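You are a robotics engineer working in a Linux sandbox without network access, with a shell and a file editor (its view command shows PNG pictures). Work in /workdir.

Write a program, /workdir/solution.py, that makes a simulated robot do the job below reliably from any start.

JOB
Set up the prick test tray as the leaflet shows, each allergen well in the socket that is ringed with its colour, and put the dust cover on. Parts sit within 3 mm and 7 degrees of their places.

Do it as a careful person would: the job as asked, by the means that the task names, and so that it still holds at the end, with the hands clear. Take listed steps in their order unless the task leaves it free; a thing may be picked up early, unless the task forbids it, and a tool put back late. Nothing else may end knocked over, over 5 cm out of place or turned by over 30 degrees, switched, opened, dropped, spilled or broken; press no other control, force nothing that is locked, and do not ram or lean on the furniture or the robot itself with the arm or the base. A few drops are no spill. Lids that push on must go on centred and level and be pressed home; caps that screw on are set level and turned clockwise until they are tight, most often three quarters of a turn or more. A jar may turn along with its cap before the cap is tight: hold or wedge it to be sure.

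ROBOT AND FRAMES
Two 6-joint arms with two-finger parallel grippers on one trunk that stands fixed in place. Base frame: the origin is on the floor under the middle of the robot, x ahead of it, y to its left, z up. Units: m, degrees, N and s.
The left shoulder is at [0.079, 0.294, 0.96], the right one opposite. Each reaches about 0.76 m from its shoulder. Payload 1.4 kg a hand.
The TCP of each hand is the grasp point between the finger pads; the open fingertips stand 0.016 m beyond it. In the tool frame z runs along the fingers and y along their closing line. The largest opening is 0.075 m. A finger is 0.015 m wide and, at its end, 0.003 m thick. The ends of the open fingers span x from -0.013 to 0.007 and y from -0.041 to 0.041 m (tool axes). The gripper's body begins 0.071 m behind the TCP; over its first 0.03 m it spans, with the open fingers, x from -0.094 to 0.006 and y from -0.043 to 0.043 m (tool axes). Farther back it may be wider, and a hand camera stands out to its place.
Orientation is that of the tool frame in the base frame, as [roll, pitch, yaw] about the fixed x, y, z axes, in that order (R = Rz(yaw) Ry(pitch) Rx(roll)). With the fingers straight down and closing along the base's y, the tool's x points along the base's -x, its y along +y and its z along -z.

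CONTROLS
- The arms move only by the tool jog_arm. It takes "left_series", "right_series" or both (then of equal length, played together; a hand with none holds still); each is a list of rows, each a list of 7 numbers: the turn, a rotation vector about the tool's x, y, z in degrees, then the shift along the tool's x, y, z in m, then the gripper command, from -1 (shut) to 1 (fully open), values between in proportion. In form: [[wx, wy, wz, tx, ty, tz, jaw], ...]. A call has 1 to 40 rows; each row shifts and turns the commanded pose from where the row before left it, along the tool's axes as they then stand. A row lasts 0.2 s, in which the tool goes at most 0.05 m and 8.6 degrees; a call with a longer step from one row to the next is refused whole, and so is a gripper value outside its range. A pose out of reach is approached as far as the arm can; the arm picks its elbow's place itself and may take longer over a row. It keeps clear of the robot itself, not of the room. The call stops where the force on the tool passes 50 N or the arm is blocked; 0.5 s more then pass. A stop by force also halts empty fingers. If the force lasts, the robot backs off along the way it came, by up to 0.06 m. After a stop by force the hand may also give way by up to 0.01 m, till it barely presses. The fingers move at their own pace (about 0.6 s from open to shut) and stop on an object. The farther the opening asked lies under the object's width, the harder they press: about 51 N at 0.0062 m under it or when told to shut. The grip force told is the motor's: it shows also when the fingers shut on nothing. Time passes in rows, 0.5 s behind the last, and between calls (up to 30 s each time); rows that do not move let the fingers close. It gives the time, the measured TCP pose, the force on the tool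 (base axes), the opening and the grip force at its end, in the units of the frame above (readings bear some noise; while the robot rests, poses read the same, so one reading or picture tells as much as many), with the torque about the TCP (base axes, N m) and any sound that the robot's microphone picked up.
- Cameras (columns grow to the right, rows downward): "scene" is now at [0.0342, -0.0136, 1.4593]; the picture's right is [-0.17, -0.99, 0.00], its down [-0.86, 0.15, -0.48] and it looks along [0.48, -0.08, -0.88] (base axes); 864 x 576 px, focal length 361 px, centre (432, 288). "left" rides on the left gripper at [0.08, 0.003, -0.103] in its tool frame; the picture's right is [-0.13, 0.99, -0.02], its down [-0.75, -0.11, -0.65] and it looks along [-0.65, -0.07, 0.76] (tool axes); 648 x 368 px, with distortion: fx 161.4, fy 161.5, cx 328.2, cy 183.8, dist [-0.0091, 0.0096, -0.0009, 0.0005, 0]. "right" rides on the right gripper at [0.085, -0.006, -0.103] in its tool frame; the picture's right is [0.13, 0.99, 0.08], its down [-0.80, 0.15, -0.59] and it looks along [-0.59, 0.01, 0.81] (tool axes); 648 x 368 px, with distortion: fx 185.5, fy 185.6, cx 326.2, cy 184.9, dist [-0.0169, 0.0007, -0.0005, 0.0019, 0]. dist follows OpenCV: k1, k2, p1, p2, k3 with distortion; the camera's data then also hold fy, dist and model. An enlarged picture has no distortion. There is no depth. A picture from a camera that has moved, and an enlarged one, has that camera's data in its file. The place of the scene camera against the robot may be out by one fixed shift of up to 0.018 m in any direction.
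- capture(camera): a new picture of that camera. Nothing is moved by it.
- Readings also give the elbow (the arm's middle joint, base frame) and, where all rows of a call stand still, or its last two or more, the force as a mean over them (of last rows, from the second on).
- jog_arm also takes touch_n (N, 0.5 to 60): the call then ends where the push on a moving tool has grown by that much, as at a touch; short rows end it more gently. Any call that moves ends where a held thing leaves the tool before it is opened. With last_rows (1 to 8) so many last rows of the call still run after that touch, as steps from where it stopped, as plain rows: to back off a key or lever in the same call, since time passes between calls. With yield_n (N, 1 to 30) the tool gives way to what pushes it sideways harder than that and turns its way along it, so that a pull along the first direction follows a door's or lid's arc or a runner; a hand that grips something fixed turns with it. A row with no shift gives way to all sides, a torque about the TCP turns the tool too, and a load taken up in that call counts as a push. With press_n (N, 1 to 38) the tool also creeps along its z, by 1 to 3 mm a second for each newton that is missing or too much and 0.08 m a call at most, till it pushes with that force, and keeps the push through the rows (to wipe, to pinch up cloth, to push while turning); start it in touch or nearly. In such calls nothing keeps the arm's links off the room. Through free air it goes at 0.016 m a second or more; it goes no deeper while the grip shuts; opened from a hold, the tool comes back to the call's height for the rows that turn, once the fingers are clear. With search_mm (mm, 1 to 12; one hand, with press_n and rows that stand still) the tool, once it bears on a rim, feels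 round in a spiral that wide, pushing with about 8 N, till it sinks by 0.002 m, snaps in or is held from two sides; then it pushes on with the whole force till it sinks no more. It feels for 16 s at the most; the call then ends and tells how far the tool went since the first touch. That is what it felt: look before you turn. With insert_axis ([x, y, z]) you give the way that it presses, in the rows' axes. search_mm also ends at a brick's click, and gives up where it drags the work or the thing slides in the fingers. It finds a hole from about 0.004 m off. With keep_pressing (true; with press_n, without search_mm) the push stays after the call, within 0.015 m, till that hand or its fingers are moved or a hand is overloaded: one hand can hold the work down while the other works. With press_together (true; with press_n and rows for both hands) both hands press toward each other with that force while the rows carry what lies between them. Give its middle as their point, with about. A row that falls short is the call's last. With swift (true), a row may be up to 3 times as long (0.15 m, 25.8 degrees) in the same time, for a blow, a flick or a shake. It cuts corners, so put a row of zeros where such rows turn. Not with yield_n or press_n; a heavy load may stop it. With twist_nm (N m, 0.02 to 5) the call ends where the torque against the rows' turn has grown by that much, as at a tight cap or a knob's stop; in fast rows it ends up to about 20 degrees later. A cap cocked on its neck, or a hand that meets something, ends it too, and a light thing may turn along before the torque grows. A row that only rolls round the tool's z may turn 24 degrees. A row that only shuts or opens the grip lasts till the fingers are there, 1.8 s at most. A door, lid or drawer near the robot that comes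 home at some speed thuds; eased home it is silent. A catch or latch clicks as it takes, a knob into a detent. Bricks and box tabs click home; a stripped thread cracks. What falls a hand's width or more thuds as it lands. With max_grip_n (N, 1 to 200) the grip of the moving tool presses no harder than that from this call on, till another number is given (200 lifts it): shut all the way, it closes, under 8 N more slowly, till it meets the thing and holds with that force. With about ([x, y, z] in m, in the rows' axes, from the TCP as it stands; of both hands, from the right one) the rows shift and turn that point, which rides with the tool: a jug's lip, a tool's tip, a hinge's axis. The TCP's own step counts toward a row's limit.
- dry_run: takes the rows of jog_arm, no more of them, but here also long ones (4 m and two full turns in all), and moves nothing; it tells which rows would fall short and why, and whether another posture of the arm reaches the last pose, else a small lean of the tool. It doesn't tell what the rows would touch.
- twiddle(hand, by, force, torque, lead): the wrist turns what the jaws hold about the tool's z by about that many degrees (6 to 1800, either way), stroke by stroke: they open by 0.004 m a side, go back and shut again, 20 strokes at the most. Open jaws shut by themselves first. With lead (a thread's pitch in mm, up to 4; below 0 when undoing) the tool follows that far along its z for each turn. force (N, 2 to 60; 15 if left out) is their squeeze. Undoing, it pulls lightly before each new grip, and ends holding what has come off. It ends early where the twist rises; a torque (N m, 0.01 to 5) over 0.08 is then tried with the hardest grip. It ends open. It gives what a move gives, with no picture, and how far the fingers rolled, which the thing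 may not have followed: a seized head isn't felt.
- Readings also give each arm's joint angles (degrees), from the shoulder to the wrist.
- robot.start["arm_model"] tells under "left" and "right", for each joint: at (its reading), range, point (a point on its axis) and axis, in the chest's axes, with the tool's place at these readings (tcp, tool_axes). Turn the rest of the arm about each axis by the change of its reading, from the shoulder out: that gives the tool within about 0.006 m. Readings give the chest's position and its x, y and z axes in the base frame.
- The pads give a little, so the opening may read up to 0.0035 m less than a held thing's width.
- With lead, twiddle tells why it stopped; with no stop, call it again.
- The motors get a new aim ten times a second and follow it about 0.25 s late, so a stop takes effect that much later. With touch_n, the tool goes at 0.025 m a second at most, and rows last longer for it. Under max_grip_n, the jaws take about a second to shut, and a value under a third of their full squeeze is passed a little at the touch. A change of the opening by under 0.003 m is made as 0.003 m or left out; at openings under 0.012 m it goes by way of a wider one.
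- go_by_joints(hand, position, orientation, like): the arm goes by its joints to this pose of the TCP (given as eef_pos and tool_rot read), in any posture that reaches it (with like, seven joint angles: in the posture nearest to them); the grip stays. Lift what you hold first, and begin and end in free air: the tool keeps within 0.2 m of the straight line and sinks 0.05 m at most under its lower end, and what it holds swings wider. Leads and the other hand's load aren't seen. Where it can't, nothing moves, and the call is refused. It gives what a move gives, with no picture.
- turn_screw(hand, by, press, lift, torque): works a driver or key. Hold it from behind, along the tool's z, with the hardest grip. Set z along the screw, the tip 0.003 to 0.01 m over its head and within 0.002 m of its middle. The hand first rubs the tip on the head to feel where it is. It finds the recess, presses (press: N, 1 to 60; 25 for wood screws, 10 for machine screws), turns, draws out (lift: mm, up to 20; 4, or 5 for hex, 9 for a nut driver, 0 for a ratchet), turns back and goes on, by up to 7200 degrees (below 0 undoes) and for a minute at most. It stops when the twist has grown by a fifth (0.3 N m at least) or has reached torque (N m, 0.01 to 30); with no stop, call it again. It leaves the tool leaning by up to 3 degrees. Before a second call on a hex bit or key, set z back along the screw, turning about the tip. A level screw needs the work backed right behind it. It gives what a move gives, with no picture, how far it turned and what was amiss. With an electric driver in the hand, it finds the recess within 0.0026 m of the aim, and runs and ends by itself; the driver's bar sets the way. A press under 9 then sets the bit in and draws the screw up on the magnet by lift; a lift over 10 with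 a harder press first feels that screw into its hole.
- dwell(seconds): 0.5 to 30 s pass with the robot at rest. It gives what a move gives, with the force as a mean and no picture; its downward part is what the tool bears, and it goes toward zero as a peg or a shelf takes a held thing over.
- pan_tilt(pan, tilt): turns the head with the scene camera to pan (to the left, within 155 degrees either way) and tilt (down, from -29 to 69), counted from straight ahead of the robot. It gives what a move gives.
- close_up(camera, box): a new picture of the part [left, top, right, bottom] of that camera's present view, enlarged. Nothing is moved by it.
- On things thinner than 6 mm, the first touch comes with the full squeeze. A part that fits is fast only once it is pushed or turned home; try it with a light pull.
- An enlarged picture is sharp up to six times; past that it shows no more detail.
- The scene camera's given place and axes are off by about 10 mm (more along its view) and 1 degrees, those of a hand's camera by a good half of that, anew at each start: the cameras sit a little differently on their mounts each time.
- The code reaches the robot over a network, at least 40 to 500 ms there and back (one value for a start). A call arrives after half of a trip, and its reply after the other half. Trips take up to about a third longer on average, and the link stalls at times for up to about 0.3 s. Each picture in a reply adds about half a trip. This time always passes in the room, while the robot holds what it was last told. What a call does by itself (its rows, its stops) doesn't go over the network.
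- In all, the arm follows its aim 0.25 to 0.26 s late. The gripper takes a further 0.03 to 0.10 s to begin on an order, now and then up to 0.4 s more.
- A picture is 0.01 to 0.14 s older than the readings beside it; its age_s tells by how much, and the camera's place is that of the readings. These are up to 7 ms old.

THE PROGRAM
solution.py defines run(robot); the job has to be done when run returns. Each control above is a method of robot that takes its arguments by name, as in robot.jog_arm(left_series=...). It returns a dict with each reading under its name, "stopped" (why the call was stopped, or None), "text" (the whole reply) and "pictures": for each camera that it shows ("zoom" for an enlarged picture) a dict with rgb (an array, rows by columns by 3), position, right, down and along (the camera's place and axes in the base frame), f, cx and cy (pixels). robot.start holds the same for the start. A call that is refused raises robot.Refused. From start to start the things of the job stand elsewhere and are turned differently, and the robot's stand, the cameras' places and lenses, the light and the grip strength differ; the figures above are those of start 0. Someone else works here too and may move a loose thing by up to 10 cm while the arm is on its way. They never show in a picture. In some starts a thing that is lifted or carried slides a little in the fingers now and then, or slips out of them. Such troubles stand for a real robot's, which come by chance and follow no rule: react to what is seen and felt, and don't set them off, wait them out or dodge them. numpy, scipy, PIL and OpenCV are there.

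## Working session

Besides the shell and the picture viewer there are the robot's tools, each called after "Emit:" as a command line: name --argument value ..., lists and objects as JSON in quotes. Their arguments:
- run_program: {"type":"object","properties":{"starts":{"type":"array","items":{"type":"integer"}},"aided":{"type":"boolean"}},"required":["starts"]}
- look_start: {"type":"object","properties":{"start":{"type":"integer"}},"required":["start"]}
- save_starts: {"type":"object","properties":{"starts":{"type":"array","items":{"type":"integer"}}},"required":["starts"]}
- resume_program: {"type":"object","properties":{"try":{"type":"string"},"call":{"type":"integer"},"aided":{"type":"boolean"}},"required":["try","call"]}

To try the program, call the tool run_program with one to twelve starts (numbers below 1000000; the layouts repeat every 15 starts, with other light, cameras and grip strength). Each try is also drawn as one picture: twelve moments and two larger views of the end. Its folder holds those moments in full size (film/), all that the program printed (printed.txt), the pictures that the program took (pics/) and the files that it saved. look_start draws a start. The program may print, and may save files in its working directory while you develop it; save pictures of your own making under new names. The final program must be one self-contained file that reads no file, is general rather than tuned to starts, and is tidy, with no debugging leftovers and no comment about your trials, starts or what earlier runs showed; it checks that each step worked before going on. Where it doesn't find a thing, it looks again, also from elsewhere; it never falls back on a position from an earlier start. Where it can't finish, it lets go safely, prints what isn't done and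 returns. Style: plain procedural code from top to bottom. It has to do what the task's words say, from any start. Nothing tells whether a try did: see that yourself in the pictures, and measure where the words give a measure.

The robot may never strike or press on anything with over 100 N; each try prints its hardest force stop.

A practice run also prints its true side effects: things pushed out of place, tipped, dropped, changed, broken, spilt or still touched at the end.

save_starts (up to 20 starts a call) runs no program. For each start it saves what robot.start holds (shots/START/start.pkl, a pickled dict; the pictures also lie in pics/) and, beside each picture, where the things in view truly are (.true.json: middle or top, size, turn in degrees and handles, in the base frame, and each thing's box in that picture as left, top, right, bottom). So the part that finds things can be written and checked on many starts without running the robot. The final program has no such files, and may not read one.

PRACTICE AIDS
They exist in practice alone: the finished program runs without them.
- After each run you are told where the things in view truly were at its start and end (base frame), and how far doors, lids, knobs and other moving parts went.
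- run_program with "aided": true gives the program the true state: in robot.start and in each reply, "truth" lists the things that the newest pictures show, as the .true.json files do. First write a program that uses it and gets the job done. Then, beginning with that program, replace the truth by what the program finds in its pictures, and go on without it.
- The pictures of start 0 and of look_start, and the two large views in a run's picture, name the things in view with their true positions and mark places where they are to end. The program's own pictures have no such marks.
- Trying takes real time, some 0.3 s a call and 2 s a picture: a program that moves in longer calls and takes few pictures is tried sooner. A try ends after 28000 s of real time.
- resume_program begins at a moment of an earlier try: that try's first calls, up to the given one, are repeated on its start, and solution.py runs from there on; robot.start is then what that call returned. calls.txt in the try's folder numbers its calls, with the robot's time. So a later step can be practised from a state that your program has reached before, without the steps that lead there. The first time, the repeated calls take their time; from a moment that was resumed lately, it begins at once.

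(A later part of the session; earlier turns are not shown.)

```bash
cd /workdir; cat src/10_base.py src/40_kinematics.py src/70_plan.py
```

```text
"""Sets up the prick test tray: wells by colour, guide plate, twin applicators, dust cover.

Poses are 4 x 4 matrices in the base frame, in metres. The shapes of the kit are given in millimetres at
its nominal size; its true scale, all places and the errors of arms and cameras are measured in each run.
"""
import itertools

import cv2
import numpy as np
from scipy.optimize import least_squares, linear_sum_assignment
from scipy.spatial import ConvexHull
from scipy.spatial.transform import Rotation

MM = 0.001
UP = np.array([0.0, 0.0, 1.0])


class Mishap(Exception):
    """A step did not work, and the part has to be handled anew."""


# ---------------------------------------------------------------- poses

def pose(rot=np.eye(3), pos=(0, 0, 0)):
    out = np.eye(4)
    out[:3, :3] = rot
    out[:3, 3] = pos
    return out


def shift(x, y, z):
    return pose(pos=(x, y, z))


def turn(vec):
    return cv2.Rodrigues(np.array(vec, float))[0]


def turn_vec(rot):
    return Rotation.from_matrix(rot[..., :3, :3]).as_rotvec()


def spin(degrees, axis=UP):
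    return pose(turn(np.radians(degrees) * np.array(axis)))


def inv(t):
    return pose(t[:3, :3].T, -t[:3, :3].T @ t[:3, 3])


def apply(t, pts):
    return np.asarray(pts) @ t[:3, :3].T + t[:3, 3]


def unit(v):
    return v / (np.linalg.norm(v, axis=-1, keepdims=True) + 1e-12)


def nudged(t, step):
    """The pose turned about its own origin by step[:3] and shifted by step[3:], in base axes."""
    return pose(turn(step[:3]) @ t[:3, :3], t[:3, 3] + step[3:])


def offset(a, b):
    """The step that nudges pose a to pose b."""
    return np.r_[turn_vec(b[:3, :3] @ a[:3, :3].T), b[:3, 3] - a[:3, 3]]


def heading(v):
    return np.degrees(np.arctan2(v[1], v[0]))


def wrapped(degrees):
    return (degrees + 180) % 360 - 180


def tilt_of(t):
    return np.degrees(np.arccos(np.clip(t[2, 2], -1, 1)))


# ---------------------------------------------------------------- arm kinematics

SIDES = dict(left=1, right=-1)
SHOULDER = np.array([0.06, 0.3, 0.0])
# For each joint: its axis, and the link that follows it.
CHAIN = [(2, (0.02, 0, 0)), (1, (0, 0, 0.264)), (1, (-0.06, 0, 0.245)), (1, (0, 0, 0.074)),
         (0, (0, 0, 0)), (2, (0.044, 0, 0.1665))]
JOINT_RANGE = np.radians([(-100, 100), (-40, 110), (16, 160), (-88, 88), (-80, 80), (-118, 118)])


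def tool_pose(yaw, lean, pos=(0, 0, 0)):
    """Fingers down, leaned forward about their closing line and then turned about the vertical."""
    return shift(*pos) @ spin(yaw) @ spin(180 - lean, (0, 1, 0))


def link_frames(arm, joints):
    """The pose at the end of each link, the tool's last; joints may hold many postures."""
    frames = [shift(*arm["base"])]
    for (axis, link), angle in zip(CHAIN, np.moveaxis(joints, -1, 0)):
        a, b = (axis + 1) % 3, (axis + 2) % 3
        step = np.tile(np.eye(4), np.shape(angle) + (1, 1))
        step[..., a, a] = step[..., b, b] = np.cos(angle)
        step[..., b, a], step[..., a, b] = np.sin(angle), -np.sin(angle)
        frames.append(frames[-1] @ step @ shift(*link))
    return frames[1:]


def joints_for(arm, tool):
    """The elbow-up posture for each tool pose; out of reach, the elbow comes out straight."""
    rot = tool[..., :3, :3]
    wrist = tool[..., :3, 3] - rot @ CHAIN[5][1] - arm["base"]
    azimuth = np.arctan2(wrist[..., 1], wrist[..., 0])
    cos, sin = np.cos(azimuth)[..., None], np.sin(azimuth)[..., None]
    out, side = cos * rot[..., 0, :] + sin * rot[..., 1, :], cos * rot[..., 1, :] - sin * rot[..., 0, :]
    pitch = np.arctan2(out[..., 2], rot[..., 2, 2]) % (2 * np.pi)
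    upper, (set_back, _, length), hand = CHAIN[1][1][2], CHAIN[2][1], CHAIN[3][1][2]
    fore = np.hypot(set_back, length)
    r = np.hypot(wrist[..., 0], wrist[..., 1]) - CHAIN[0][1][0] - hand * np.sin(pitch)
    z = wrist[..., 2] - hand * np.cos(pitch)
    bend = np.arccos(np.clip((r * r + z * z - upper ** 2 - fore ** 2) / (2 * upper * fore), -1, 1))
    shoulder = np.arctan2(r, z) - np.arctan2(fore * np.sin(bend), upper + fore * np.cos(bend))
    elbow = bend - np.arctan2(set_back, length)
    return np.stack([azimuth, shoulder, elbow, pitch - shoulder - elbow,
                     -np.arcsin(np.clip(side[..., 2], -1, 1)), np.arctan2(side[..., 0], side[..., 1])], -1)


def joint_margin(joints):
    """Degrees left to the nearest end of a joint's range."""
    return np.degrees(np.minimum(joints - JOINT_RANGE[:, 0], JOINT_RANGE[:, 1] - joints).min(-1))


# ---------------------------------------------------------------- choosing arm, grasp and way

SOCKET_DEPTH = 16
PAD, PAD_END, PAD_TIP = np.array([(0.5, 0, 7), (1.5, 0, 11.5), (0, 0, 14.5)]) * MM
# What it costs to come no nearer to anything than each of the MARGINS; the first entry is for a collision.
TIP_COSTS = np.array([np.inf, 7, 3, 1.5, 0.7, 0.2, 0, 0, 0])
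HAND_COSTS = np.array([np.inf, np.inf, 14, 8, 4, 2, 0.7, 0.2, 0])
STOPOVER_COST = 5
HANDY_SPOTS = [(0.3, 0.2), (0.42, 0.18), (0.3, 0), (0.3, -0.2)]
# How much wider than a part the fingers open: to take it, to take it where room is short, and to let it go.
TAKE_OPENING, TIGHT_OPENING = 14 * MM, 5 * MM
PUT_OPENING = dict(well=8 * MM, plate=8 * MM, applicator=16 * MM, cover=20 * MM)


def grasps_of(part):
    """The ways to hold a part: the tool's pose in the part's frame, the width gripped, and a cost."""
    leans, steep = range(-30, 51, 10), [-120, -110, -100, -90, -80, -70, -60, -52, 60, 70, 80, 90, 100, 110, 120]
    ways = dict(
        well=[((0, 0, 14.5), spin(0), leans, PAD, 20, 0), ((0, 0, 10), spin(0), steep, PAD_END, 20, 1),
              ((0, 0, -14.5), END_OVER_END, leans, PAD_END, 20, 1)]
        + [((0, 0, z), spin(0), [-120, -90, -60, 60, 90, 120], PAD_END, 20, 2) for z in (4, -2, -8)]
        + [((0, 0, 0), spin(side, (1, 0, 0)), [0], PAD_END, 38, 2) for side in (90, -90)],
        plate=[((0, y, 15), spin(yaw), leans, PAD, 6, 0) for y in (96, -96) for yaw in (0, 180)],
        applicator=[((0, 0, 22), spin(yaw), leans, PAD, 24, 0) for yaw in (90, -90)]
        + [((0, 0, 23.5), spin(yaw), leans, PAD, 6, 4) for yaw in (0, 180)]
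        + [((0, 0, z), spin(yaw), steep, PAD_TIP, width, 5) for yaw in (90, -90) for z, width in ((20, 24), (3, 54))],
        cover=[((0, 0, 81), spin(yaw), leans, PAD, 44, 0) for yaw in (0, 180)]
        + [((0, 0, 81), spin(yaw), leans, PAD, 12, 4) for yaw in (90, -90)])[part["kind"]]
    return [dict(tool=shift(*np.multiply(middle, part["mm"])) @ facing @ tool_pose(0, lean) @ shift(*-pad),
                 width=width * part["mm"], cost=cost + min(abs(lean - 10), 40) ** 2 / 1200)
            for middle, facing, angles, pad, width, cost in ways for lean in angles]


def holder(cell):
    return next((arm for arm in cell["arms"].values() if arm["held"]), None)


def present_grasp(arm):
    return dict(tool=inv(arm["hold"]), width=arm["width"], cost=0)


def alike(part, place):
    """All the poses in which the part looks as it does at this one."""
    if part["kind"] != "well":
        return [place, place @ spin(180)]
    axis = place[:3, 2]
    level = unit(np.cross(UP, axis) if abs(axis[2]) < 0.7 else np.cross(axis, (1, 0, 0)))
    return [pose(np.c_[np.cross(level, axis), level, axis], place[:3, 3]) @ spin(a) for a in range(0, 360, 12)]


def seats_of(cell, part):
    """The free places where the leaflet wants such a part."""
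    spots = dict(well=[(x, y, 19 - SOCKET_DEPTH) for (x, y), ring in zip(SOCKETS, cell["tray"]["colour"])
                       if ring == part["colour"]],
                 plate=[(0, 0, 13.3)], applicator=[(0, y, 38 - SOCKET_DEPTH) for _, y in SOCKETS[:5]],
                 cover=[(0, 0, -8.8)])[part["kind"]]
    seats = [cell["tray"]["pose"] @ shift(*np.multiply(spot, part["mm"])) for spot in spots]
    taken = [p["pose"] for p in cell["parts"] if p["seated"] and p["kind"] == part["kind"]]
    return [seat for seat in seats if all(np.linalg.norm((seat - t)[:3, 3]) > 0.01 for t in taken)]


def tool_costs(cell, arm, tools, gap, heights):
    """How awkward each tool pose is for the joints and for the room round the hand; infinite if impossible.

    A pose that has been tried costs more, so that a second attempt differs from the first."""
    costs = np.full(len(tools), np.inf)
    reads = reading_for(arm, tools, 1)
    margin = np.minimum(*(joint_margin(joints_for(arm, shift(0, 0, z) @ reads)) for z in (0, 0.045)))
    reachable, pts = np.flatnonzero((margin > 3) & (tools[:, 2, 2] < -0.45)), hand_points(arm, gap)
    for first in range(0, len(reachable), 100):
        able = reachable[first:first + 100]
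        tips, rest = (swept(tools[able], pts[(pts[:, 2] > -5 * MM) == which]) for which in (True, False))
        beyond = (apply(inv(cell["mat"]["pose"]), rest[:, ::7]) / cell["mat"]["mm"])[..., 1]
        off_mat = np.maximum(np.abs(beyond).max(1) - BLOCKS["mat"][0][3] - 20, 0)
        costs[able] = (TIP_COSTS[clearance(heights, tips)] + HAND_COSTS[clearance(heights, rest)]
                       + (np.maximum(28 - margin[able], 0) / 10) ** 2 + (off_mat / 45) ** 2)
    for tried in arm["tried"]:
        costs += 3 * np.exp(-(((tools - tried) * (1.6, 1.6, 1.6, 60)) ** 2).sum((1, 2)))
    return costs


def cheapest(cell, grasps, places, opening, heights, extra=0):
    """For each arm and grasp, the lowest cost over the part's poses, and which pose has it."""
    costs = np.zeros((len(cell["arms"]), len(grasps), len(places)))
    for (k, arm), width in itertools.product(enumerate(cell["arms"].values()), {g["width"] for g in grasps}):
        chosen = [i for i, g in enumerate(grasps) if g["width"] == width]
        tools = np.concatenate([np.array(places) @ grasps[i]["tool"] for i in chosen])
        costs[k, chosen] = tool_costs(cell, arm, tools, width + opening, heights).reshape(len(chosen), -1) + extra
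    return costs.min(2), np.array(places)[costs.argmin(2)]


def on_mat(cell, part, place):
    """The pose raised or lowered till the part just touches the mat."""
    return shift(0, 0, cell["mat"]["pose"][2, 3] - corners_of(part, place)[:, 2].min()) @ place


def free_places(cell, part, turns, heights):
    """For each turn, a few handy places on the mat where the part can be put down clear of everything."""
    mm, mat, places = part["mm"], cell["mat"]["pose"], []
    grid = np.array([shift(*apply(mat, (x * mm, y * mm, 0))[:2], 0)
                     for x in range(-135, 136, 15) for y in range(-270, 271, 15)])
    for t in turns:
        spots = grid @ on_mat(cell, part, pose(t[:3, :3]))
        pts = swept(spots, surface_points(part))
        within = (np.abs(apply(inv(mat), pts))[..., :2] < np.multiply(BLOCKS["mat"][0][2:4], mm)).all((1, 2))
        pts[..., 2] = mat[2, 3] + MARGINS[-1] + MM
        spots = spots[within & (clearance(heights, pts) == len(MARGINS))]
        if len(spots):
            nearest = {np.argmin(np.linalg.norm(spots[:, :2, 3] - wish, axis=1)) for wish in HANDY_SPOTS}
            places += [spots[k] for k in nearest]
    return places


def stopovers(cell, part, heights):
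    """Free places where the part can be put down to be taken anew."""
    turns = [spin(yaw) @ RESTS[part["kind"]][-1][0] for yaw in range(0, 360, 45)]
    return free_places(cell, part, turns + [np.eye(4)] * (part["kind"] == "well"), heights)


def settling(cell, part, place):
    """Poses from which the part, let go, comes to rest at this one on the mat, with a cost for each."""
    if part["kind"] != "well":
        return alike(part, place), 0
    tips, foot, poses = np.array([0, 7, -7, 13, -13]), shift(0, 0, -19 * part["mm"]), alike(part, place)
    tipped = [foot @ spin(tip, (0, 1, 0)) @ inv(foot) for tip in tips * (2 if tilt_of(place) > 45 else 1)]
    return [on_mat(cell, part, t @ tip) for tip in tipped for t in poses], np.repeat(tips ** 2 / 45, len(poses))


def plan_move(cell, part, opening=TAKE_OPENING):
    """The first move on the cheapest way to a seat, which may lead over stopovers; None if there is no way."""
    heights, grasps = height_map(cell, known_parts(cell, part)), grasps_of(part)
    arms, release = list(cell["arms"].values()), PUT_OPENING[part["kind"]]
    grasps += [present_grasp(arm) for arm in arms if arm["held"]]
    grip_costs = np.array([g["cost"] for g in grasps])
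    if holder(cell):
        take, sources = np.full((len(arms), len(grasps)), np.inf), np.full((len(arms), len(grasps)), None)
        take[[bool(arm["held"]) for arm in arms], -1] = 0
    else:
        take, sources = cheapest(cell, grasps, alike(part, part["pose"]), opening, heights)
    rests = seats = seats_of(cell, part)
    puts = [cheapest(cell, grasps, alike(part, seat), release, heights) for seat in seats]
    onward = 1.5 * np.arange(len(seats))
    if (take + grip_costs + puts[0][0]).min() > take.min() + puts[0][0].min() + STOPOVER_COST:
        stops = stopovers(cell, part, heights)
        puts += [cheapest(cell, grasps, poses, release, heights, extra)
                 for poses, extra in (settling(cell, part, stop) for stop in stops)]
        takes = [cheapest(cell, grasps, alike(part, stop), TAKE_OPENING, heights)[0] for stop in stops]
        rests, onward = seats + stops, np.r_[onward, np.full(len(stops), np.inf)]
        for _ in range(3):
            best = np.min([put + rest for (put, _), rest in zip(puts, onward)], axis=0) + grip_costs
            onward[len(seats):] = [(again + best).min() + STOPOVER_COST for again in takes]
    total = np.array([take + grip_costs + put + rest for (put, _), rest in zip(puts, onward)])
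    stop, side, grasp = np.unravel_index(np.argmin(total), total.shape)
    if np.isinf(total.min()):
        return None
    return dict(arm=arms[side], grasp=grasps[grasp], source=sources[side, grasp], opening=opening,
                target=puts[stop][1][side, grasp], rest=rests[stop], final=stop < len(seats))


def plan_set_down(cell, arm):
    """The move that puts the held part on the mat as nearly upright as the grasp allows; None if there is no room."""
    part, heights = arm["held"], height_map(cell, known_parts(cell))
    turns = [tool_pose(yaw, lean) @ arm["hold"] for yaw in range(-90, 91, 45) for lean in range(-20, 51, 10)]
    places = np.reshape(free_places(cell, part, turns, heights), (-1, 4, 4))
    costs = tool_costs(cell, arm, shift(0, 0, 3 * MM) @ places @ inv(arm["hold"]),
                       arm["width"] + PUT_OPENING[part["kind"]], heights) + [tilt_of(t) / 4 for t in places]
    if not np.isfinite(costs).any():
        return None
    return dict(arm=arm, grasp=present_grasp(arm), target=places[costs.argmin()], rest=places[costs.argmin()],
                final=False)
```

```bash
cd /workdir; cat src/75_sight.py src/80_handle.py
```

```text
# ---------------------------------------------------------------- looking from close by

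# The turns about z, y and x by which a part that has fallen may lie askew.
ASKEW = dict(well=(range(0, 360, 18), [0], [4, 25, 45, 60, 75, 90, 105, 120, 135, 155, 176]),
             plate=(range(-24, 25, 4), [-6, 0, 6], [-14, -7, 0, 7, 14]),
             applicator=(range(0, 360, 15), [-25, 0, 25], [0, 20, 45, 70, 90, 110]),
             cover=(range(-24, 25, 4), [-6, 0, 6], [-21, -14, -7, 0, 7, 14, 21]))


def hand_blockers(cell, arm, *without):
    return hand_solids(arm, arm["gap"], true_tool(arm)) + solids_of(known_parts(cell, *without), opaque=True)


def tray_drift(cell, arm, view, part, place):
    """The small move from the tray's known pose to where the view shows it, behind the part at this place."""
    base, slack, least = assembly(cell), [0.15, 0.15, 0.6, 3, 3, 1.5], 0.3 if part["kind"] == "cover" else 0.47
    blockers = hand_solids(arm, arm["gap"], true_tool(arm)) + solids_of([dict(part, pose=place)], opaque=True)
    last = arm["drift"] @ base["pose"]
    found, score = locate([view], base, [last], blockers, 0.008, slack)
    if score < least + 0.12:
        guesses = [shift(*place[:3, 3] + step) @ spin(yaw) @ shift(*-place[:3, 3]) @ last
                   for yaw in (0, -4, 4, -8, 8) for step in itertools.product((0, -0.006, 0.006), repeat=3)]
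        other, rival = locate([view], base, guesses, blockers, 0.008, slack)
        found, score = (other, rival) if rival > score + 0.08 else (found, score)
    moved = np.linalg.norm(corners_of(base, found) - corners_of(base), axis=1).max()
    cell["tray"]["doubtful"] = score < least or moved > 7 * MM
    if score < least:
        raise Mishap("the tray is not where it was")
    arm["drift"] = found @ inv(base["pose"])
    return arm["drift"]


def sight_resting(cell, arm, part, place, askew=False):
    """The pose of a resting part near this place, by a close-up from the hand; None if it is not there.

    With askew, it may be farther off and turned any way."""
    kind, reach = part["kind"], 0.045 if askew else 0.02
    view, blockers = hand_view(cell, arm, corners_of(part, place), reach), hand_blockers(cell, arm, part)
    if askew:
        turns = [spin(heading(place[:, 0]) + yaw) @ spin(pitch, (0, 1, 0)) @ spin(roll, (1, 0, 0))
                 for yaw, pitch, roll in itertools.product(*ASKEW[kind])]
    else:
        turns = [spin(k * SEARCH[kind]["yaw"] * 0.7) @ place for k in (0, -1, 1)]
        turns += [place @ END_OVER_END] * (kind == "well")
    guesses = [at_height(view, pose(t[:3, :3], place[:3, 3]), place[2, 3] + k * 0.28 * reach)
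               for t in turns for k in (0, -1, 1)]
    starts = (t for t in slide(view, part, guesses, blockers, reach, SEARCH[kind]["grain"] * MM if askew else MM, 2)
              if not is_another(cell, view, part, t))
    lean = 6 if askew or tilt_of(place) > 1 else 0.5
    slack, fits = [lean, lean, 0.1 if kind == "well" and lean < 1 else 10, 8, 8, 5], []
    for start in itertools.islice(starts, 16 if askew else 6):
        start = refine([view], part, start, blockers, slack, reach=2.5 * SEARCH[kind]["grain"] * MM)[0]
        fits.append(judged(view, part, start, blockers, slack))
    fits = [fit for fit in fits if kind != "well" or fit[0][2, 3] > floor_under(cell, fit[0][:3, 3]) - 5 * MM]
    best = max(fits, key=lambda fit: likeness(cell, part, fit), default=None)
    if best is None or likeness(cell, part, best) < (0.45 if askew else 0.35):
        return None
    found = best[0]
    if kind == "well" and end_on(view["eye"], found) > 0.3:
        return open_end_up(view, part, found)
    return found @ END_OVER_END if kind == "well" and found[:, 2] @ place[:, 2] < 0 else found


def end_on(eye, place):
    """How squarely the eye looks at one end of a well, from 0 to 1."""
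    return abs(unit((eye - place)[:3, 3]) @ place[:3, 2])


def open_end_up(view, part, place):
    """The well's pose with z toward its open end. That end shows a dark bore, the other is all of one shade."""
    far, near = sorted([place, place @ END_OVER_END], key=lambda t: (inv(t) @ view["eye"])[2, 3])
    rings = (np.multiply.outer([3.4, 4.4, 5.5, 6.6], spokes(24)) + 19 * UP) * part["mm"]
    shades = np.log(sample(view["rgb"], project(view, apply(near, rings))).sum(2) + 10)
    return near if np.median(np.ptp(shades, axis=0)) > 0.3 else far


def sight_hold(cell, arm, target):
    """Measures how the part lies in the fingers. Gives the close-up, which also shows the target."""
    part, tool = arm["held"], true_tool(arm)
    view = hand_view(cell, arm, np.vstack([corners_of(part, t) for t in (tool @ arm["hold"], target)]), 0.02)
    blockers = hand_blockers(cell, arm, part)
    place, score = refine([view], part, tool @ arm["hold"], blockers, [1, 1.5, 1, 1, 0.7, 1], tool[:3, :3])
    widest = 24 if score > 0.5 else 60
    guesses = [tool @ shift(*PAD) @ spin(a, (0, 1, 0)) @ shift(*-PAD) @ arm["hold"]
               for a in range(-widest, widest + 1, 4)]
    slid, rival = locate([view], part, guesses, blockers, 0.012, [3, 8, 3, 4, 1.5, 4], tool[:3, :3])
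    place = slid if rival > score + 0.07 else place
    arm["hold"] = inv(tool) @ place
    return view


def sight_seated(cell, arm, part, seat):
    """Whether a close-up shows the part down in this seat, rather than off its middle or caught above it."""
    view, blockers = hand_view(cell, arm, corners_of(part, seat), 0.03), hand_blockers(cell, arm, part)
    drift = tray_drift(cell, arm, view, part, seat)
    place, score = refine([view], part, drift @ seat, blockers, [2, 2, 3, 1, 1, 0.4])
    raised = [shift(0, 0, z) @ drift @ seat for z in (0, 0.007, 0.014)]
    other, rival = locate([view], part, raised, blockers, 0.008, [3, 3, 3, 1, 1, 3])
    place, score = (other, rival) if rival > score + 0.1 else (place, score)
    miss = corners_of(part, place) - corners_of(part, drift @ seat)
    good = score > 0.45 and np.linalg.norm(miss.mean(0)[:2]) < 2.5 * MM and np.abs(miss[:, 2]).max() < 4 * MM
    if good and tilt_of(open_end_up(view, part, place) if part["kind"] == "well" else place) < 6:
        part.update(pose=inv(drift) @ place, seated=True, doubtful=False)
    return part["seated"]


# ---------------------------------------------------------------- taking and putting

# For each kind: how high over its place the hand lines up and how far it reaches into its seat, in millimetres.
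HOVER = dict(well=42, plate=42, applicator=45, cover=68)
ENTRY = dict(well=SOCKET_DEPTH, plate=14.7, applicator=21, cover=8.8)
GRIP = dict(well=35, plate=200, applicator=35, cover=200)
RUN_UP = np.radians([0.7, 0.7, 0.7, 1.2, 1.2, 1.2])
DEAD_BAND = np.radians([0, 0.6, 0.6, 0.9, 0, 0])
MOST_LAG = np.radians([2, 3, 3.5, 4, 4, 4])


def descent(arm, tool, height):
    """The commanded joint angles that take the fingers straight down to the pose, ever more slowly."""
    levels = height * np.linspace(1, 0, 3 + int(np.sqrt(abs(height) / MM))) ** 2
    return joints_for(arm, reading_for(arm, np.array([shift(0, 0, z) @ tool for z in levels]))) + arm["lag"]


def lower(cell, arm, tool):
    """Goes straight down to the pose. Gives the height by which the fingers stay short of it."""
    drive(cell, arm, link_frames(arm, descent(arm, tool, true_tool(arm)[2, 3] - tool[2, 3])[1:])[-1])
    return true_tool(arm)[2, 3] - tool[2, 3]


def lift(cell, arm, height):
    """Goes straight up; each joint is first led across the band in which friction holds it still."""
    line = joints_for(arm, np.array([shift(0, 0, z) @ arm["aim"] for z in height * np.linspace(0, 1, 7) ** 1.5]))
    drive(cell, arm, link_frames(arm, line[1:] + np.clip(line[-1] - line[0], -DEAD_BAND, DEAD_BAND))[-1])


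def approach(cell, arm, tool, height, tolerance):
    """Comes down on the pose from that height till the fingers stop within the tolerance.

    Friction holds a joint back by about the same angle whenever it comes from the same side, so each joint
    gets a run-up, and its lag on one approach is added to its command on the next."""
    for gain in (1, 0.7, 0.6, 0.5):
        line = descent(arm, tool, height)
        side = np.where(line[-1] - line[0] > -0.003, RUN_UP, -RUN_UP)
        drive(cell, arm, link_frames(arm, np.vstack([line[0] - np.outer((0, 1, 1, 0.5, 0.15), side), line]))[-1], 0.015)
        arm["lag"] = np.clip(arm["lag"] + gain * (line[-1] - arm["joints"] - arm["lag"]), -MOST_LAG, MOST_LAG)
        if np.linalg.norm((true_tool(arm) - tool)[:3, 3] * (1, 1, 0.45)) < tolerance:
            return


def hover_over(cell, arm, tool, height):
    for other in cell["arms"].values():
        if other is not arm:
            park(cell, other)
    travel(cell, arm, shift(0, 0, height + 0.02) @ tool, height_map(cell, known_parts(cell), 0.045))
    approach(cell, arm, shift(0, 0, height) @ tool, 0.02, np.inf)


def take(cell, part, move):
    """Looks at the part from close by and picks it up."""
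    arm, grasp, source = move["arm"], move["grasp"], move["source"]
    arm["tried"].append(source @ grasp["tool"])
    set_gap(cell, arm, grasp["width"] + move["opening"])
    hover_over(cell, arm, source @ grasp["tool"], 0.04)
    place = sight_resting(cell, arm, part, source)
    if place is None or np.linalg.norm((place - source)[:3, 3]) > 12 * MM or place[:3, 2] @ source[:3, 2] < 0.95:
        raise Mishap("it does not lie as it was seen")
    approach(cell, arm, place @ grasp["tool"], 0.035, min(1.5 * MM, move["opening"] / 5))
    hold = inv(true_tool(arm)) @ place
    if np.linalg.norm((hold @ grasp["tool"])[:3, 3]) > 5 * MM:
        raise Mishap("the hand could not get to it")
    hold[1, 3] = inv(grasp["tool"])[1, 3]
    set_gap(cell, arm, 0, max_grip_n=GRIP[part["kind"]])
    if not -3.5 * MM < arm["gap"] - grasp["width"] < 2 * MM:
        set_gap(cell, arm, grasp["width"] + move["opening"])
        raise Mishap("the fingers did not close on it")
    arm.update(held=part, hold=hold, width=grasp["width"])
    arm["tried"].pop()
    part["pose"] = None
    lift(cell, arm, 0.04)


def check_hold(cell, arm, target):
    """Looks at the held part, which must still lie in the fingers as the move was planned. Gives the close-up."""
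    view = sight_hold(cell, arm, target)
    slip = offset(arm["grasp"], inv(arm["hold"]))
    if np.linalg.norm(slip[3:]) > 7 * MM or np.degrees(np.linalg.norm(slip[:3])) > 8:
        raise Mishap("it slid in the fingers")
    return view


def miss_of(cell, arm, view, seat):
    """How far each corner of the held part is from its place in the seat, wherever the view shows the tray."""
    part, place = arm["held"], true_tool(arm) @ arm["hold"]
    return corners_of(part, place) - corners_of(part, tray_drift(cell, arm, view, part, place) @ seat)


def feel_for_seat(cell, arm):
    """Presses the held well on the rim of its socket and lets the hand feel its way in.

    Where the hand gives up, the push is taken off and the well is set upright over its foot again."""
    down, upright = -true_tool(arm)[2, :3], arm["aim"][:3, :3]
    if not drive(cell, arm, [arm["aim"]] * 5, press_n=5, search_mm=4, insert_axis=down.tolist())["stopped"]:
        foot = apply(arm["hold"], -19 * arm["held"]["mm"] * UP)
        set_aim(cell, arm, pose(upright, apply(arm["read"], foot) - upright @ foot))


def insert(cell, arm, seat):
    """Lines the held part up just over its seat, lowers it, and checks that it went in.

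    If it is caught more than once, the aim goes round the middle by a millimetre."""
    part = arm["held"]
    hover, entry = HOVER[part["kind"]] * MM, ENTRY[part["kind"]] * part["mm"]
    aims = [seat, seat] + [shift(*way * MM) @ seat for way in spokes(4)[[0, 2, 1, 3]]]
    for aim in aims:
        for tolerance in np.array([1.3, 1.5, 1.8, 2.2, 3]) * MM:
            over = shift(0, 0, entry + 4 * MM) @ arm["drift"] @ aim @ inv(arm["hold"])
            approach(cell, arm, over, hover - entry - 4 * MM, 1.1 * MM)
            if np.linalg.norm(miss_of(cell, arm, check_hold(cell, arm, seat), aim)[:, :2], axis=1).max() < tolerance:
                break
        else:
            raise Mishap("it could not be lined up with its seat")
        tool = arm["drift"] @ aim @ inv(arm["hold"])
        sank = all(lower(cell, arm, shift(0, 0, z) @ tool) < short
                   for z, short in ((entry - 8 * MM, 4 * MM), (-2 * MM, 7 * MM)))
        if not sank and part["kind"] == "well":
            feel_for_seat(cell, arm)
        if miss_of(cell, arm, sight_hold(cell, arm, seat), seat)[:, 2].max() < entry / 2:
            return
        lift(cell, arm, entry + 0.012)
    raise Mishap("it did not go into its seat")


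def touch_down(cell, arm, place):
    """Lowers the held part to the pose, and on till it bears on something."""
    for depth in np.array([3, 7, 11]) * MM:
        if lower(cell, arm, shift(0, 0, -depth) @ place @ inv(arm["hold"])) > 3 * MM:
            return


def let_go(cell, arm, place):
    part, arm["held"] = arm["held"], None
    part.update(pose=place, doubtful=True)
    set_gap(cell, arm, arm["width"] + PUT_OPENING[part["kind"]])
    lift(cell, arm, 0.04)


def put(cell, part, move):
    """Carries the held part to its seat or to a stopover, lets it go and checks how it sits."""
    arm, target = move["arm"], move["target"]
    arm["grasp"] = move["grasp"]["tool"]
    hover_over(cell, arm, target @ inv(arm["hold"]), HOVER[part["kind"]] * MM)
    view = check_hold(cell, arm, target)
    if move["final"]:
        tray_drift(cell, arm, view, part, true_tool(arm) @ arm["hold"])
        arm["tried"].append(target @ arm["grasp"])
        insert(cell, arm, target)
        arm["tried"].pop()
    else:
        touch_down(cell, arm, target)
    let_go(cell, arm, move["rest"])
    part["doubtful"] = not sight_seated(cell, arm, part, target) if move["final"] else tilt_of(move["rest"]) > 1
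```

```bash
cd /workdir; cat src/85_find.py src/90_run.py; cat dev/hooks.py; cat dev/build.sh; cat dev/st.py
```

```text
# ---------------------------------------------------------------- finding a part that is not as expected

# Places in the mat's frame round which the hands' cameras search, in millimetres.
LOOKOUTS = [(-110, 260), (110, 260), (110, 10), (-110, 10), (110, -240), (-110, -240)]


def look_at(cell, part, place, heights_over):
    """Takes a hand to where its camera has a clear view of the part at this pose. Gives that arm, or None."""
    pts, (low, high) = corners_of(part, place), heights_over
    top = np.r_[place[:2, 3], pts[:, 2].max()]
    draws = cell["chance"].uniform((-150, -15, -0.7 * high, -0.6 * high, low), (150, 45, 0.5 * high, 0.6 * high, high),
                                   (800, 5))
    tools = np.array([tool_pose(yaw, lean, top + pos) for yaw, lean, *pos in draws])
    heights, others = height_map(cell, known_parts(cell), 0.045), solids_of(known_parts(cell, part))
    options = [(np.inf, None, None)]
    for arm in cell["arms"].values():
        good = tools[sees(arm, tools, pts)]
        for tool, cost in zip(good, tool_costs(cell, arm, good, arm["gap"], heights)):
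            eye = tool @ arm["eye"]
            away = (eye - place)[:3, 3]
            cost += 20 * (hidden(eye[:3, 3], pts, others, -MM).mean() + np.linalg.norm(away)) - 6 * unit(away)[2]
            options.append((cost + arm["parked"] - 8 * min(end_on(eye, place), 0.6), arm, tool))
    _, arm, tool = min(options, key=lambda option: option[0])
    if arm:
        hover_over(cell, arm, tool, 0)
    return arm


def inspect(cell, part, place):
    """Whether a close look finds the part near this place. Notes how it lies, or that it sits in its seat."""
    part["pose"] = place
    for _ in range(3):
        arm = look_at(cell, part, part["pose"], (0.05, 0.12))
        part["pose"] = arm and sight_resting(cell, arm, part, part["pose"], askew=True)
        if part["pose"] is None:
            return False
        if part["kind"] != "well" or end_on(true_tool(arm) @ arm["eye"], part["pose"]) > 0.3:
            break
    place, part["pose"] = part["pose"], None
    sunk = floor_under(cell, place[:3, 3]) + RESTS[part["kind"]][-1][1] * part["mm"] - place[2, 3]
    part.update(pose=shift(0, 0, sunk if 0 < sunk < 0.008 and tilt_of(place) > 45 else 0) @ place, doubtful=False)
    for seat in seats_of(cell, part):
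        if np.linalg.norm((seat - place)[:3, 3]) < 0.012 and tilt_of(place) < 12:
            sight_seated(cell, arm, part, seat)
    return True


def searches(cell, part):
    """Views from above, each with its area: by the scene camera, ever wider, and then by the hands' cameras."""
    for border in (0.08, 0.2):
        yield overview(cell, border)
    for x, y in LOOKOUTS:
        middle = cell["mat"]["pose"] @ shift(x * MM, y * MM, 0)
        arm = look_at(cell, part, middle, (0.17, 0.22))
        if arm:
            area = area_round(middle[None, :3, 3], 0.15)
            yield mosaic(cell, arm["side"], true_tool(arm) @ arm["eye"], arm["balance"], area, 0.16), area


def find(cell, part):
    """Whether the part is found, where it was last believed to be or at a promising place in one of the searches."""
    if part["pose"] is not None and inspect(cell, part, part["pose"]):
        return True
    tried = []
    for view, area in searches(cell, part):
        finds = [(promise(cell, part, fit), fit[0]) for fit in candidates(cell, view, part["kind"], area)
                 if all(np.linalg.norm((fit[0] - t)[:2, 3]) > 0.015 for t in tried)]
        for worth, place in sorted(finds, key=lambda item: -item[0])[:2]:
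            if worth > 0.4:
                tried.append(place)
                if inspect(cell, part, place):
                    return True
    return False


# ---------------------------------------------------------------- the job

def name_of(part):
    return f"{part['colour']} well" if part["kind"] == "well" else part["kind"]


def attempt(cell, action, *arguments):
    """Runs the action and gives its result. If it goes wrong, tells why and gives None."""
    try:
        return action(cell, *arguments)
    except (Mishap, cell["robot"].Refused) as trouble:
        print(f"{cell['doing']}: {trouble}")
        return None


def advance(cell, part):
    """Brings the part one move nearer to its seat. Gives whether there is a further move to try."""
    if cell["tray"]["doubtful"]:
        overview(cell, 0.08)
    arm = holder(cell)
    if arm:
        move = plan_move(cell, part) or plan_set_down(cell, arm)
    elif (part["pose"] is None or part["doubtful"]) and (not find(cell, part) or part["seated"]):
        move = None
    else:
        move = plan_move(cell, part) or plan_move(cell, part, TIGHT_OPENING)
        part["doubtful"] = True
        if move:
            take(cell, part, move)
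    if move:
        put(cell, part, move)
    return bool(move) and not part["seated"]


def rise(cell):
    for arm in cell["arms"].values():
        if not arm["parked"]:
            set_aim(cell, arm, arm["read"])
            lift(cell, arm, 0.04)


def empty_hand(cell, arm):
    """Puts what the hand holds on a free place of the mat, or else straight down."""
    move = plan_set_down(cell, arm)
    if move:
        attempt(cell, hover_over, arm, move["target"] @ inv(arm["hold"]), 0.04)
    if arm["held"]:
        attempt(cell, touch_down, arm, landing(cell, arm["held"], true_tool(arm) @ arm["hold"]))
    if arm["held"]:
        let_go(cell, arm, true_tool(arm) @ arm["hold"])


def seat_part(cell, part):
    cell["doing"] = name_of(part)
    for _ in range(8):
        more = attempt(cell, advance, part)
        if more is None:
            attempt(cell, rise)
        elif not more:
            break
    if holder(cell):
        attempt(cell, empty_hand, holder(cell))


def do_step(cell, parts):
    """Seats the parts of one step of the leaflet. Gives whether a look from above then shows them all in place."""
    for _ in range(3):
        for part in parts:
            if not part["seated"]:
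                seat_part(cell, part)
        attempt(cell, survey, parts)
        if all(part["seated"] for part in parts):
            return True
    return False


def get_ready(cell):
    """Measures the robot and finds the kit. Gives the leaflet's steps, each with its parts."""
    for arm in cell["arms"].values():
        park(cell, arm)
    find_tray(cell)
    calibrate(cell)
    wells = [make_part("well", cell["scale"], None, colour) for colour in cell["tray"]["colour"]]
    plate, *applicators, cover = (make_part(kind, cell["scale"], None)
                                  for kind in ["plate"] + ["applicator"] * 5 + ["cover"])
    cell["parts"] = [*wells, plate, *applicators, cover]
    survey(cell)
    if plate["pose"] is not None:
        cell["obstacles"] = [make_part("spacers", cell["scale"], plate["pose"])]
    return {"back row": wells[:5], "front row": wells[5:], "guide plate": [plate], "applicators": applicators,
            "dust cover": [cover]}


def run(robot):
    cell = dict(robot=robot, lenses=robot.start["pictures"], arms={side: make_arm(robot.start, side) for side in SIDES},
                parts=[], obstacles=[], leaflet=180, chance=np.random.default_rng(0), doing="getting ready")
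    steps = attempt(cell, get_ready) or attempt(cell, get_ready)
    left = list(steps or ["the whole job"])
    while steps and left and do_step(cell, steps[left[0]]):
        left.pop(0)
    for arm in cell["arms"].values():
        attempt(cell, park, arm)
    if steps and left:
        print("Not seated:", ", ".join(name_of(part) for part in steps[left[0]] if not part["seated"]))
    print("Not done: " + ", ".join(left) if left else "The tray is set up and covered.")


# ======== development hooks
import pickle, time, traceback, copy
_L = dict(calls=[], snaps=[], lines=[], n=0)
np.set_printoptions(precision=1, suppress=True, linewidth=220)
def _dump():
    open('log.txt', 'w').write('\n'.join(_L['lines']) + '\n'); pickle.dump(_L, open('log.pkl', 'wb'))
def _note(*a):
    _L['lines'].append('%4d ' % _L['n'] + ' '.join(('%.2f' % x) if isinstance(x, (float, np.floating)) else str(x) for x in a))
def _strip(r):
    r = dict(r); r['pictures'] = {k: {a: b for a, b in p.items() if a != 'rgb'} for k, p in (r.get('pictures') or {}).items()}
    return r
class _Proxy:
    def __init__(s, robot): s._r = robot; s.start = robot.start; s.Refused = robot.Refused
    def __getattr__(s, name):
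        def f(**k):
            _L['n'] += 1
            if _L['n'] > _L.get('limit', 850): raise SystemError('call limit')
            try: r = getattr(s._r, name)(**k)
            except s.Refused as e:
                _L['calls'].append((name, k, None)); _note('REFUSED', name, str(e)[:200]); raise
            _L['calls'].append((name, k, _strip(r)))
            if r.get('stopped') and 'it sank' not in r['stopped']: _note('STOP', str(r['stopped'])[:150])
            for ln in r['text'].split('\n'):
                if any(w in ln.lower() for w in ('sound', 'thud', 'click', 'out of reach')): _note('SOUND', ln[:150])
            return r
        return f
def _o(a, b):
    d = offset(a, b); return np.r_[d[3:] * 1000, np.degrees(d[:3])]
def _tp(T):
    y = T[:3, 1]; psi = heading(y) - 90; f = spin(psi)[:3, 0]
    return '%d/%d' % (wrapped(psi), round(np.degrees(np.arctan2(T[:3, 2] @ f, -T[2, 2]))))
def _nm(p): return (p['colour'] if p['kind'] == 'well' else p['kind'])
def _wrap(name, before=None, after=None, snap=False):
    if name not in globals(): return
    f = globals()[name]
    def g(*a, **k):
        if snap and not _L.get('replay'):
            c = a[0]; keep = {q: c.pop(q) for q in ('robot', 'lenses', 'first_view', 'last_view') if q in c}; b = list(a)
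            _L['snaps'].append((_L['n'], name, __import__('zlib').compress(pickle.dumps((b, k)), 1))); c.update(keep)
        ctx = before(*a, **k) if before else None
        t = time.process_time(); r = f(*a, **k); _L['dt'] = time.process_time() - t
        if after:
            try: after(r, ctx, *a, **k)
            except Exception as e: _note('hook', name, repr(e))
        return r
    globals()[name] = g
_S = []
def _F(arm):
    for n, k, r in _L['calls'][::-1]:
        if r and arm['side'] + '_force' in r: return np.array(r[arm['side'] + '_force'])
def _sc():
    d = {}
    for k, s in _S: d[k] = max(d.get(k, 0), s)
    return ' '.join('%s=%.2f' % (k[:4], s) for k, s in d.items())
_wrap('refine', after=lambda r, c, views, part, *a, **k: _S.append((part['kind'], r[1])))
_clear = lambda *a, **k: _S.clear()
_wrap('calibrate', after=lambda r, c, cell: _note('cal scale', cell['scale'], cell['tray']['pose'][:3, 3] * 1000, list(cell['tray']['colour']) == list(WELL_COLOURS), [(a['mount'] - a['eye'])[:3, 3] * 1000 for a in cell['arms'].values()]))
_wrap('survey', snap=True, before=lambda cell, *a, **k: [p['pose'] for p in cell['parts']], after=lambda r, c, cell, *a, **k: _note('survey', _L['dt'], [(_nm(p)[:4], None if p['pose'] is None else str((p['pose'][:3, 3] * 1000).round()) + 't%d' % round(tilt_of(p['pose']))) for p, o in zip(cell['parts'], c) if p['pose'] is not o or o is None]))
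def _mv(m): return 'NOPLAN' if m is None else '%s %s>%s w%d c%.1f %s' % (m['arm']['side'], 'held' if m.get('source') is None else _tp(m['source'] @ m['grasp']['tool']), _tp(m['target'] @ m['grasp']['tool']), m['grasp']['width'] * 1000, m['grasp']['cost'], '' if m['final'] else 'stopover t%d' % round(tilt_of(m['target'])))
def _clock(): return [r['clock'] for n, k, r in _L['calls'] if r and 'clock' in r][-1]
def _truth(p, t):
    nm = dict(well='well', plate='plate', applicator='applicator', cover='cover')[p['kind']]
    for n, k, r in _L['calls'][::-1][:1]:
        c = [x for x in (r or {}).get('truth') or [] if nm in x['name'] and 'centre' in x]
        if c:
            x = min(c, key=lambda x: np.linalg.norm(x['centre'] - t[:3, 3])); return 'TRUE %s t%s' % ((np.array(x['centre']) * 1000).round(), x.get('tilt'))
    return ''
_wrap('plan_move', snap=True, after=lambda m, c, cell, p, *a, **k: _note('==', _nm(p), _mv(m), _L['dt'], 't=%d' % _clock()))
_wrap('plan_set_down', snap=True, after=lambda m, c, cell, arm: _note('== SETDOWN', _mv(m), _L['dt']))
_wrap('candidates', after=lambda r, c, cell, view, kind, area: len(_L['calls']) > 70 and _note('  candidates', kind, len(r), _L['dt']))
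_wrap('approach', before=lambda *a, **k: _L['n'], after=lambda r, n, cell, arm, tool, *a, **k: _note('  approach x%d' % (_L['n'] - n), _o(tool, true_tool(arm)), 'F', _F(arm)))
_wrap('lower', after=lambda r, n, cell, arm, tool, *a, **k: _note('  lower', _o(tool, true_tool(arm)), 'F', _F(arm)))
_wrap('lift', before=lambda cell, arm, *a, **k: true_tool(arm), after=lambda r, t, cell, arm, *a, **k: _note('  lift', _o(t, true_tool(arm)), 'gap', arm['gap'] * 1000))
_wrap('set_aim', before=lambda cell, arm, aim: (arm['read'], _clock() if _L['n'] else 0), after=lambda r, c, cell, arm, aim: aim[2, 3] != 1.0 and _note('  set_aim', _o(c[0], aim), '->', _o(c[0], arm['read']), _F(arm), _clock() - c[1]))
_wrap('set_gap', after=lambda r, n, cell, arm, gap, **k: gap == 0 and _note('  grip', arm['gap'] * 1000, 'F', _F(arm)))
_wrap('sight_resting', snap=True, before=_clear, after=lambda r, c, cell, arm, part, place, askew=False: _note('  INSPECT' if askew else '  resting', _sc(), None if r is None else _o(place, r), *([] if not askew else [arm['side'], (place if r is None else r)[:3, 3] * 1000, 't%d' % tilt_of(place if r is None else r), _truth(part, place if r is None else r)])))

_wrap('sight_hold', snap=True, before=lambda cell, arm, *a: (_S.clear(), arm['hold'])[1], after=lambda r, h, cell, arm, target, *a: _note('  hold', _sc(), 'dhold', _o(h, arm['hold'])))
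def _add(*a): _note(*a); l = _L['lines'].pop(); _L['lines'][-1] += l[4:]
_wrap('tray_drift', before=_clear, after=lambda r, c, cell, arm, view, part, place: (_add if arm['held'] else _note)(_sc(), 'drift', _o(place, r @ place)[[0, 1, 2, 5]]))
_wrap('miss_of', after=lambda r, c, cell, arm, view, seat: _add('miss', _o(arm['drift'] @ seat, true_tool(arm) @ arm['hold'])))
_wrap('move_of', before=_clear, after=lambda r, c, v, p, l: _note('follow', _sc(), _o(p['pose'], r @ p['pose'])[[0, 1, 5]]))
_wrap('sight_seated', snap=True, before=_clear, after=lambda r, c, cell, arm, part, target, *a: _note('  seated' if r else '  NOT SEATED', _sc(), _o(target, part['pose'])))
_wrap('feel_for_seat', before=lambda cell, arm, *a: (true_tool(arm), [r['clock'] for n, k, r in _L['calls'] if r and 'clock' in r][-1]), after=lambda r, c, cell, arm, *a: _note('  FEEL', _o(c[0], true_tool(arm)), _F(arm), 't', _L['calls'][-1][2]['clock'] - c[1], ''))
_print = print
def print(*a): _note('PRINT', *a)
_wrap('inspect', snap=True); _wrap('take', snap=True); _wrap('put', snap=True); _wrap('find', snap=True); _wrap('overview', snap=True)
_wrap('seat_part', after=lambda *a: _dump())
_run = run
def run(robot):
    t = time.time(); _L['start'] = _strip(robot.start)
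    try: _run(_Proxy(robot))
    except Exception: _note(traceback.format_exc()); _print(traceback.format_exc()[-200:])
    _dump()
    _print([l[11:60] for l in _L['lines'] if 'PRINT' in l][:8], 'calls', _L['n'], 'real', round(time.time() - t), 'cpu', round(time.process_time()), 'MB', __import__('resource').getrusage(0).ru_maxrss >> 10)
cd /workdir; if [ "$1" = final ]; then cat src/*.py > solution.py; else cat src/*.py dev/hooks.py "$@" > solution.py; fi; python3 -m py_compile solution.py && wc -l solution.py
# st.py RUNPREFIX.. : insertion statistics
import re,glob,sys,pickle,numpy as np
for pre in sys.argv[1:]:
  for d in sorted(glob.glob('/workdir/runs/%s_start*'%pre),key=lambda d:int(d.split('start')[1])):
    M=[];feel=[]
    for l in open(d+'/log.txt'):
        m=re.match(r'\s*(\d+) == (\w+) \w+ \S+>-?\d+/(-?\d+)',l)
        if m: M.append(dict(k=m[2],lean=m[3],p=0,stop='stopover' in l,low=False,yaw=[]))
        elif M:
            if 'lower' in l: M[-1]['p']+=not M[-1]['low'];M[-1]['low']=True
            elif 'hold' in l: M[-1]['low']=False
            m=re.search(r'drift \[([^]]*)\]',l)
            if m: M[-1]['yaw'].append(float(m[1].split()[-1]))
            m=re.search(r'FEEL.* t ([\d.]+)',l)
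            if m: feel.append(round(float(m[1])))
    f=lambda ks:''.join(str(m['p']) for m in M if (m['k'] in ks if ks else m['k'] not in('plate','applicator','cover','SETDOWN')) and not m['stop'])
    L=pickle.load(open(d+'/log.pkl','rb'));e=sorted(r[s+'_joint angles'][3] for n,k,r in L['calls'] if n=='jog_arm' and r for s in('left','right') if s+'_series' in k)
    print(d[-11:],'wells',f(()),'feel',feel,'plate',f(['plate']),'app',f(['applicator']),'cover',f(['cover']),[(m['lean'],m['yaw'][-2:]) for m in M if m['k']=='cover'],'elbow',round(e[0]),round(e[10]))
```

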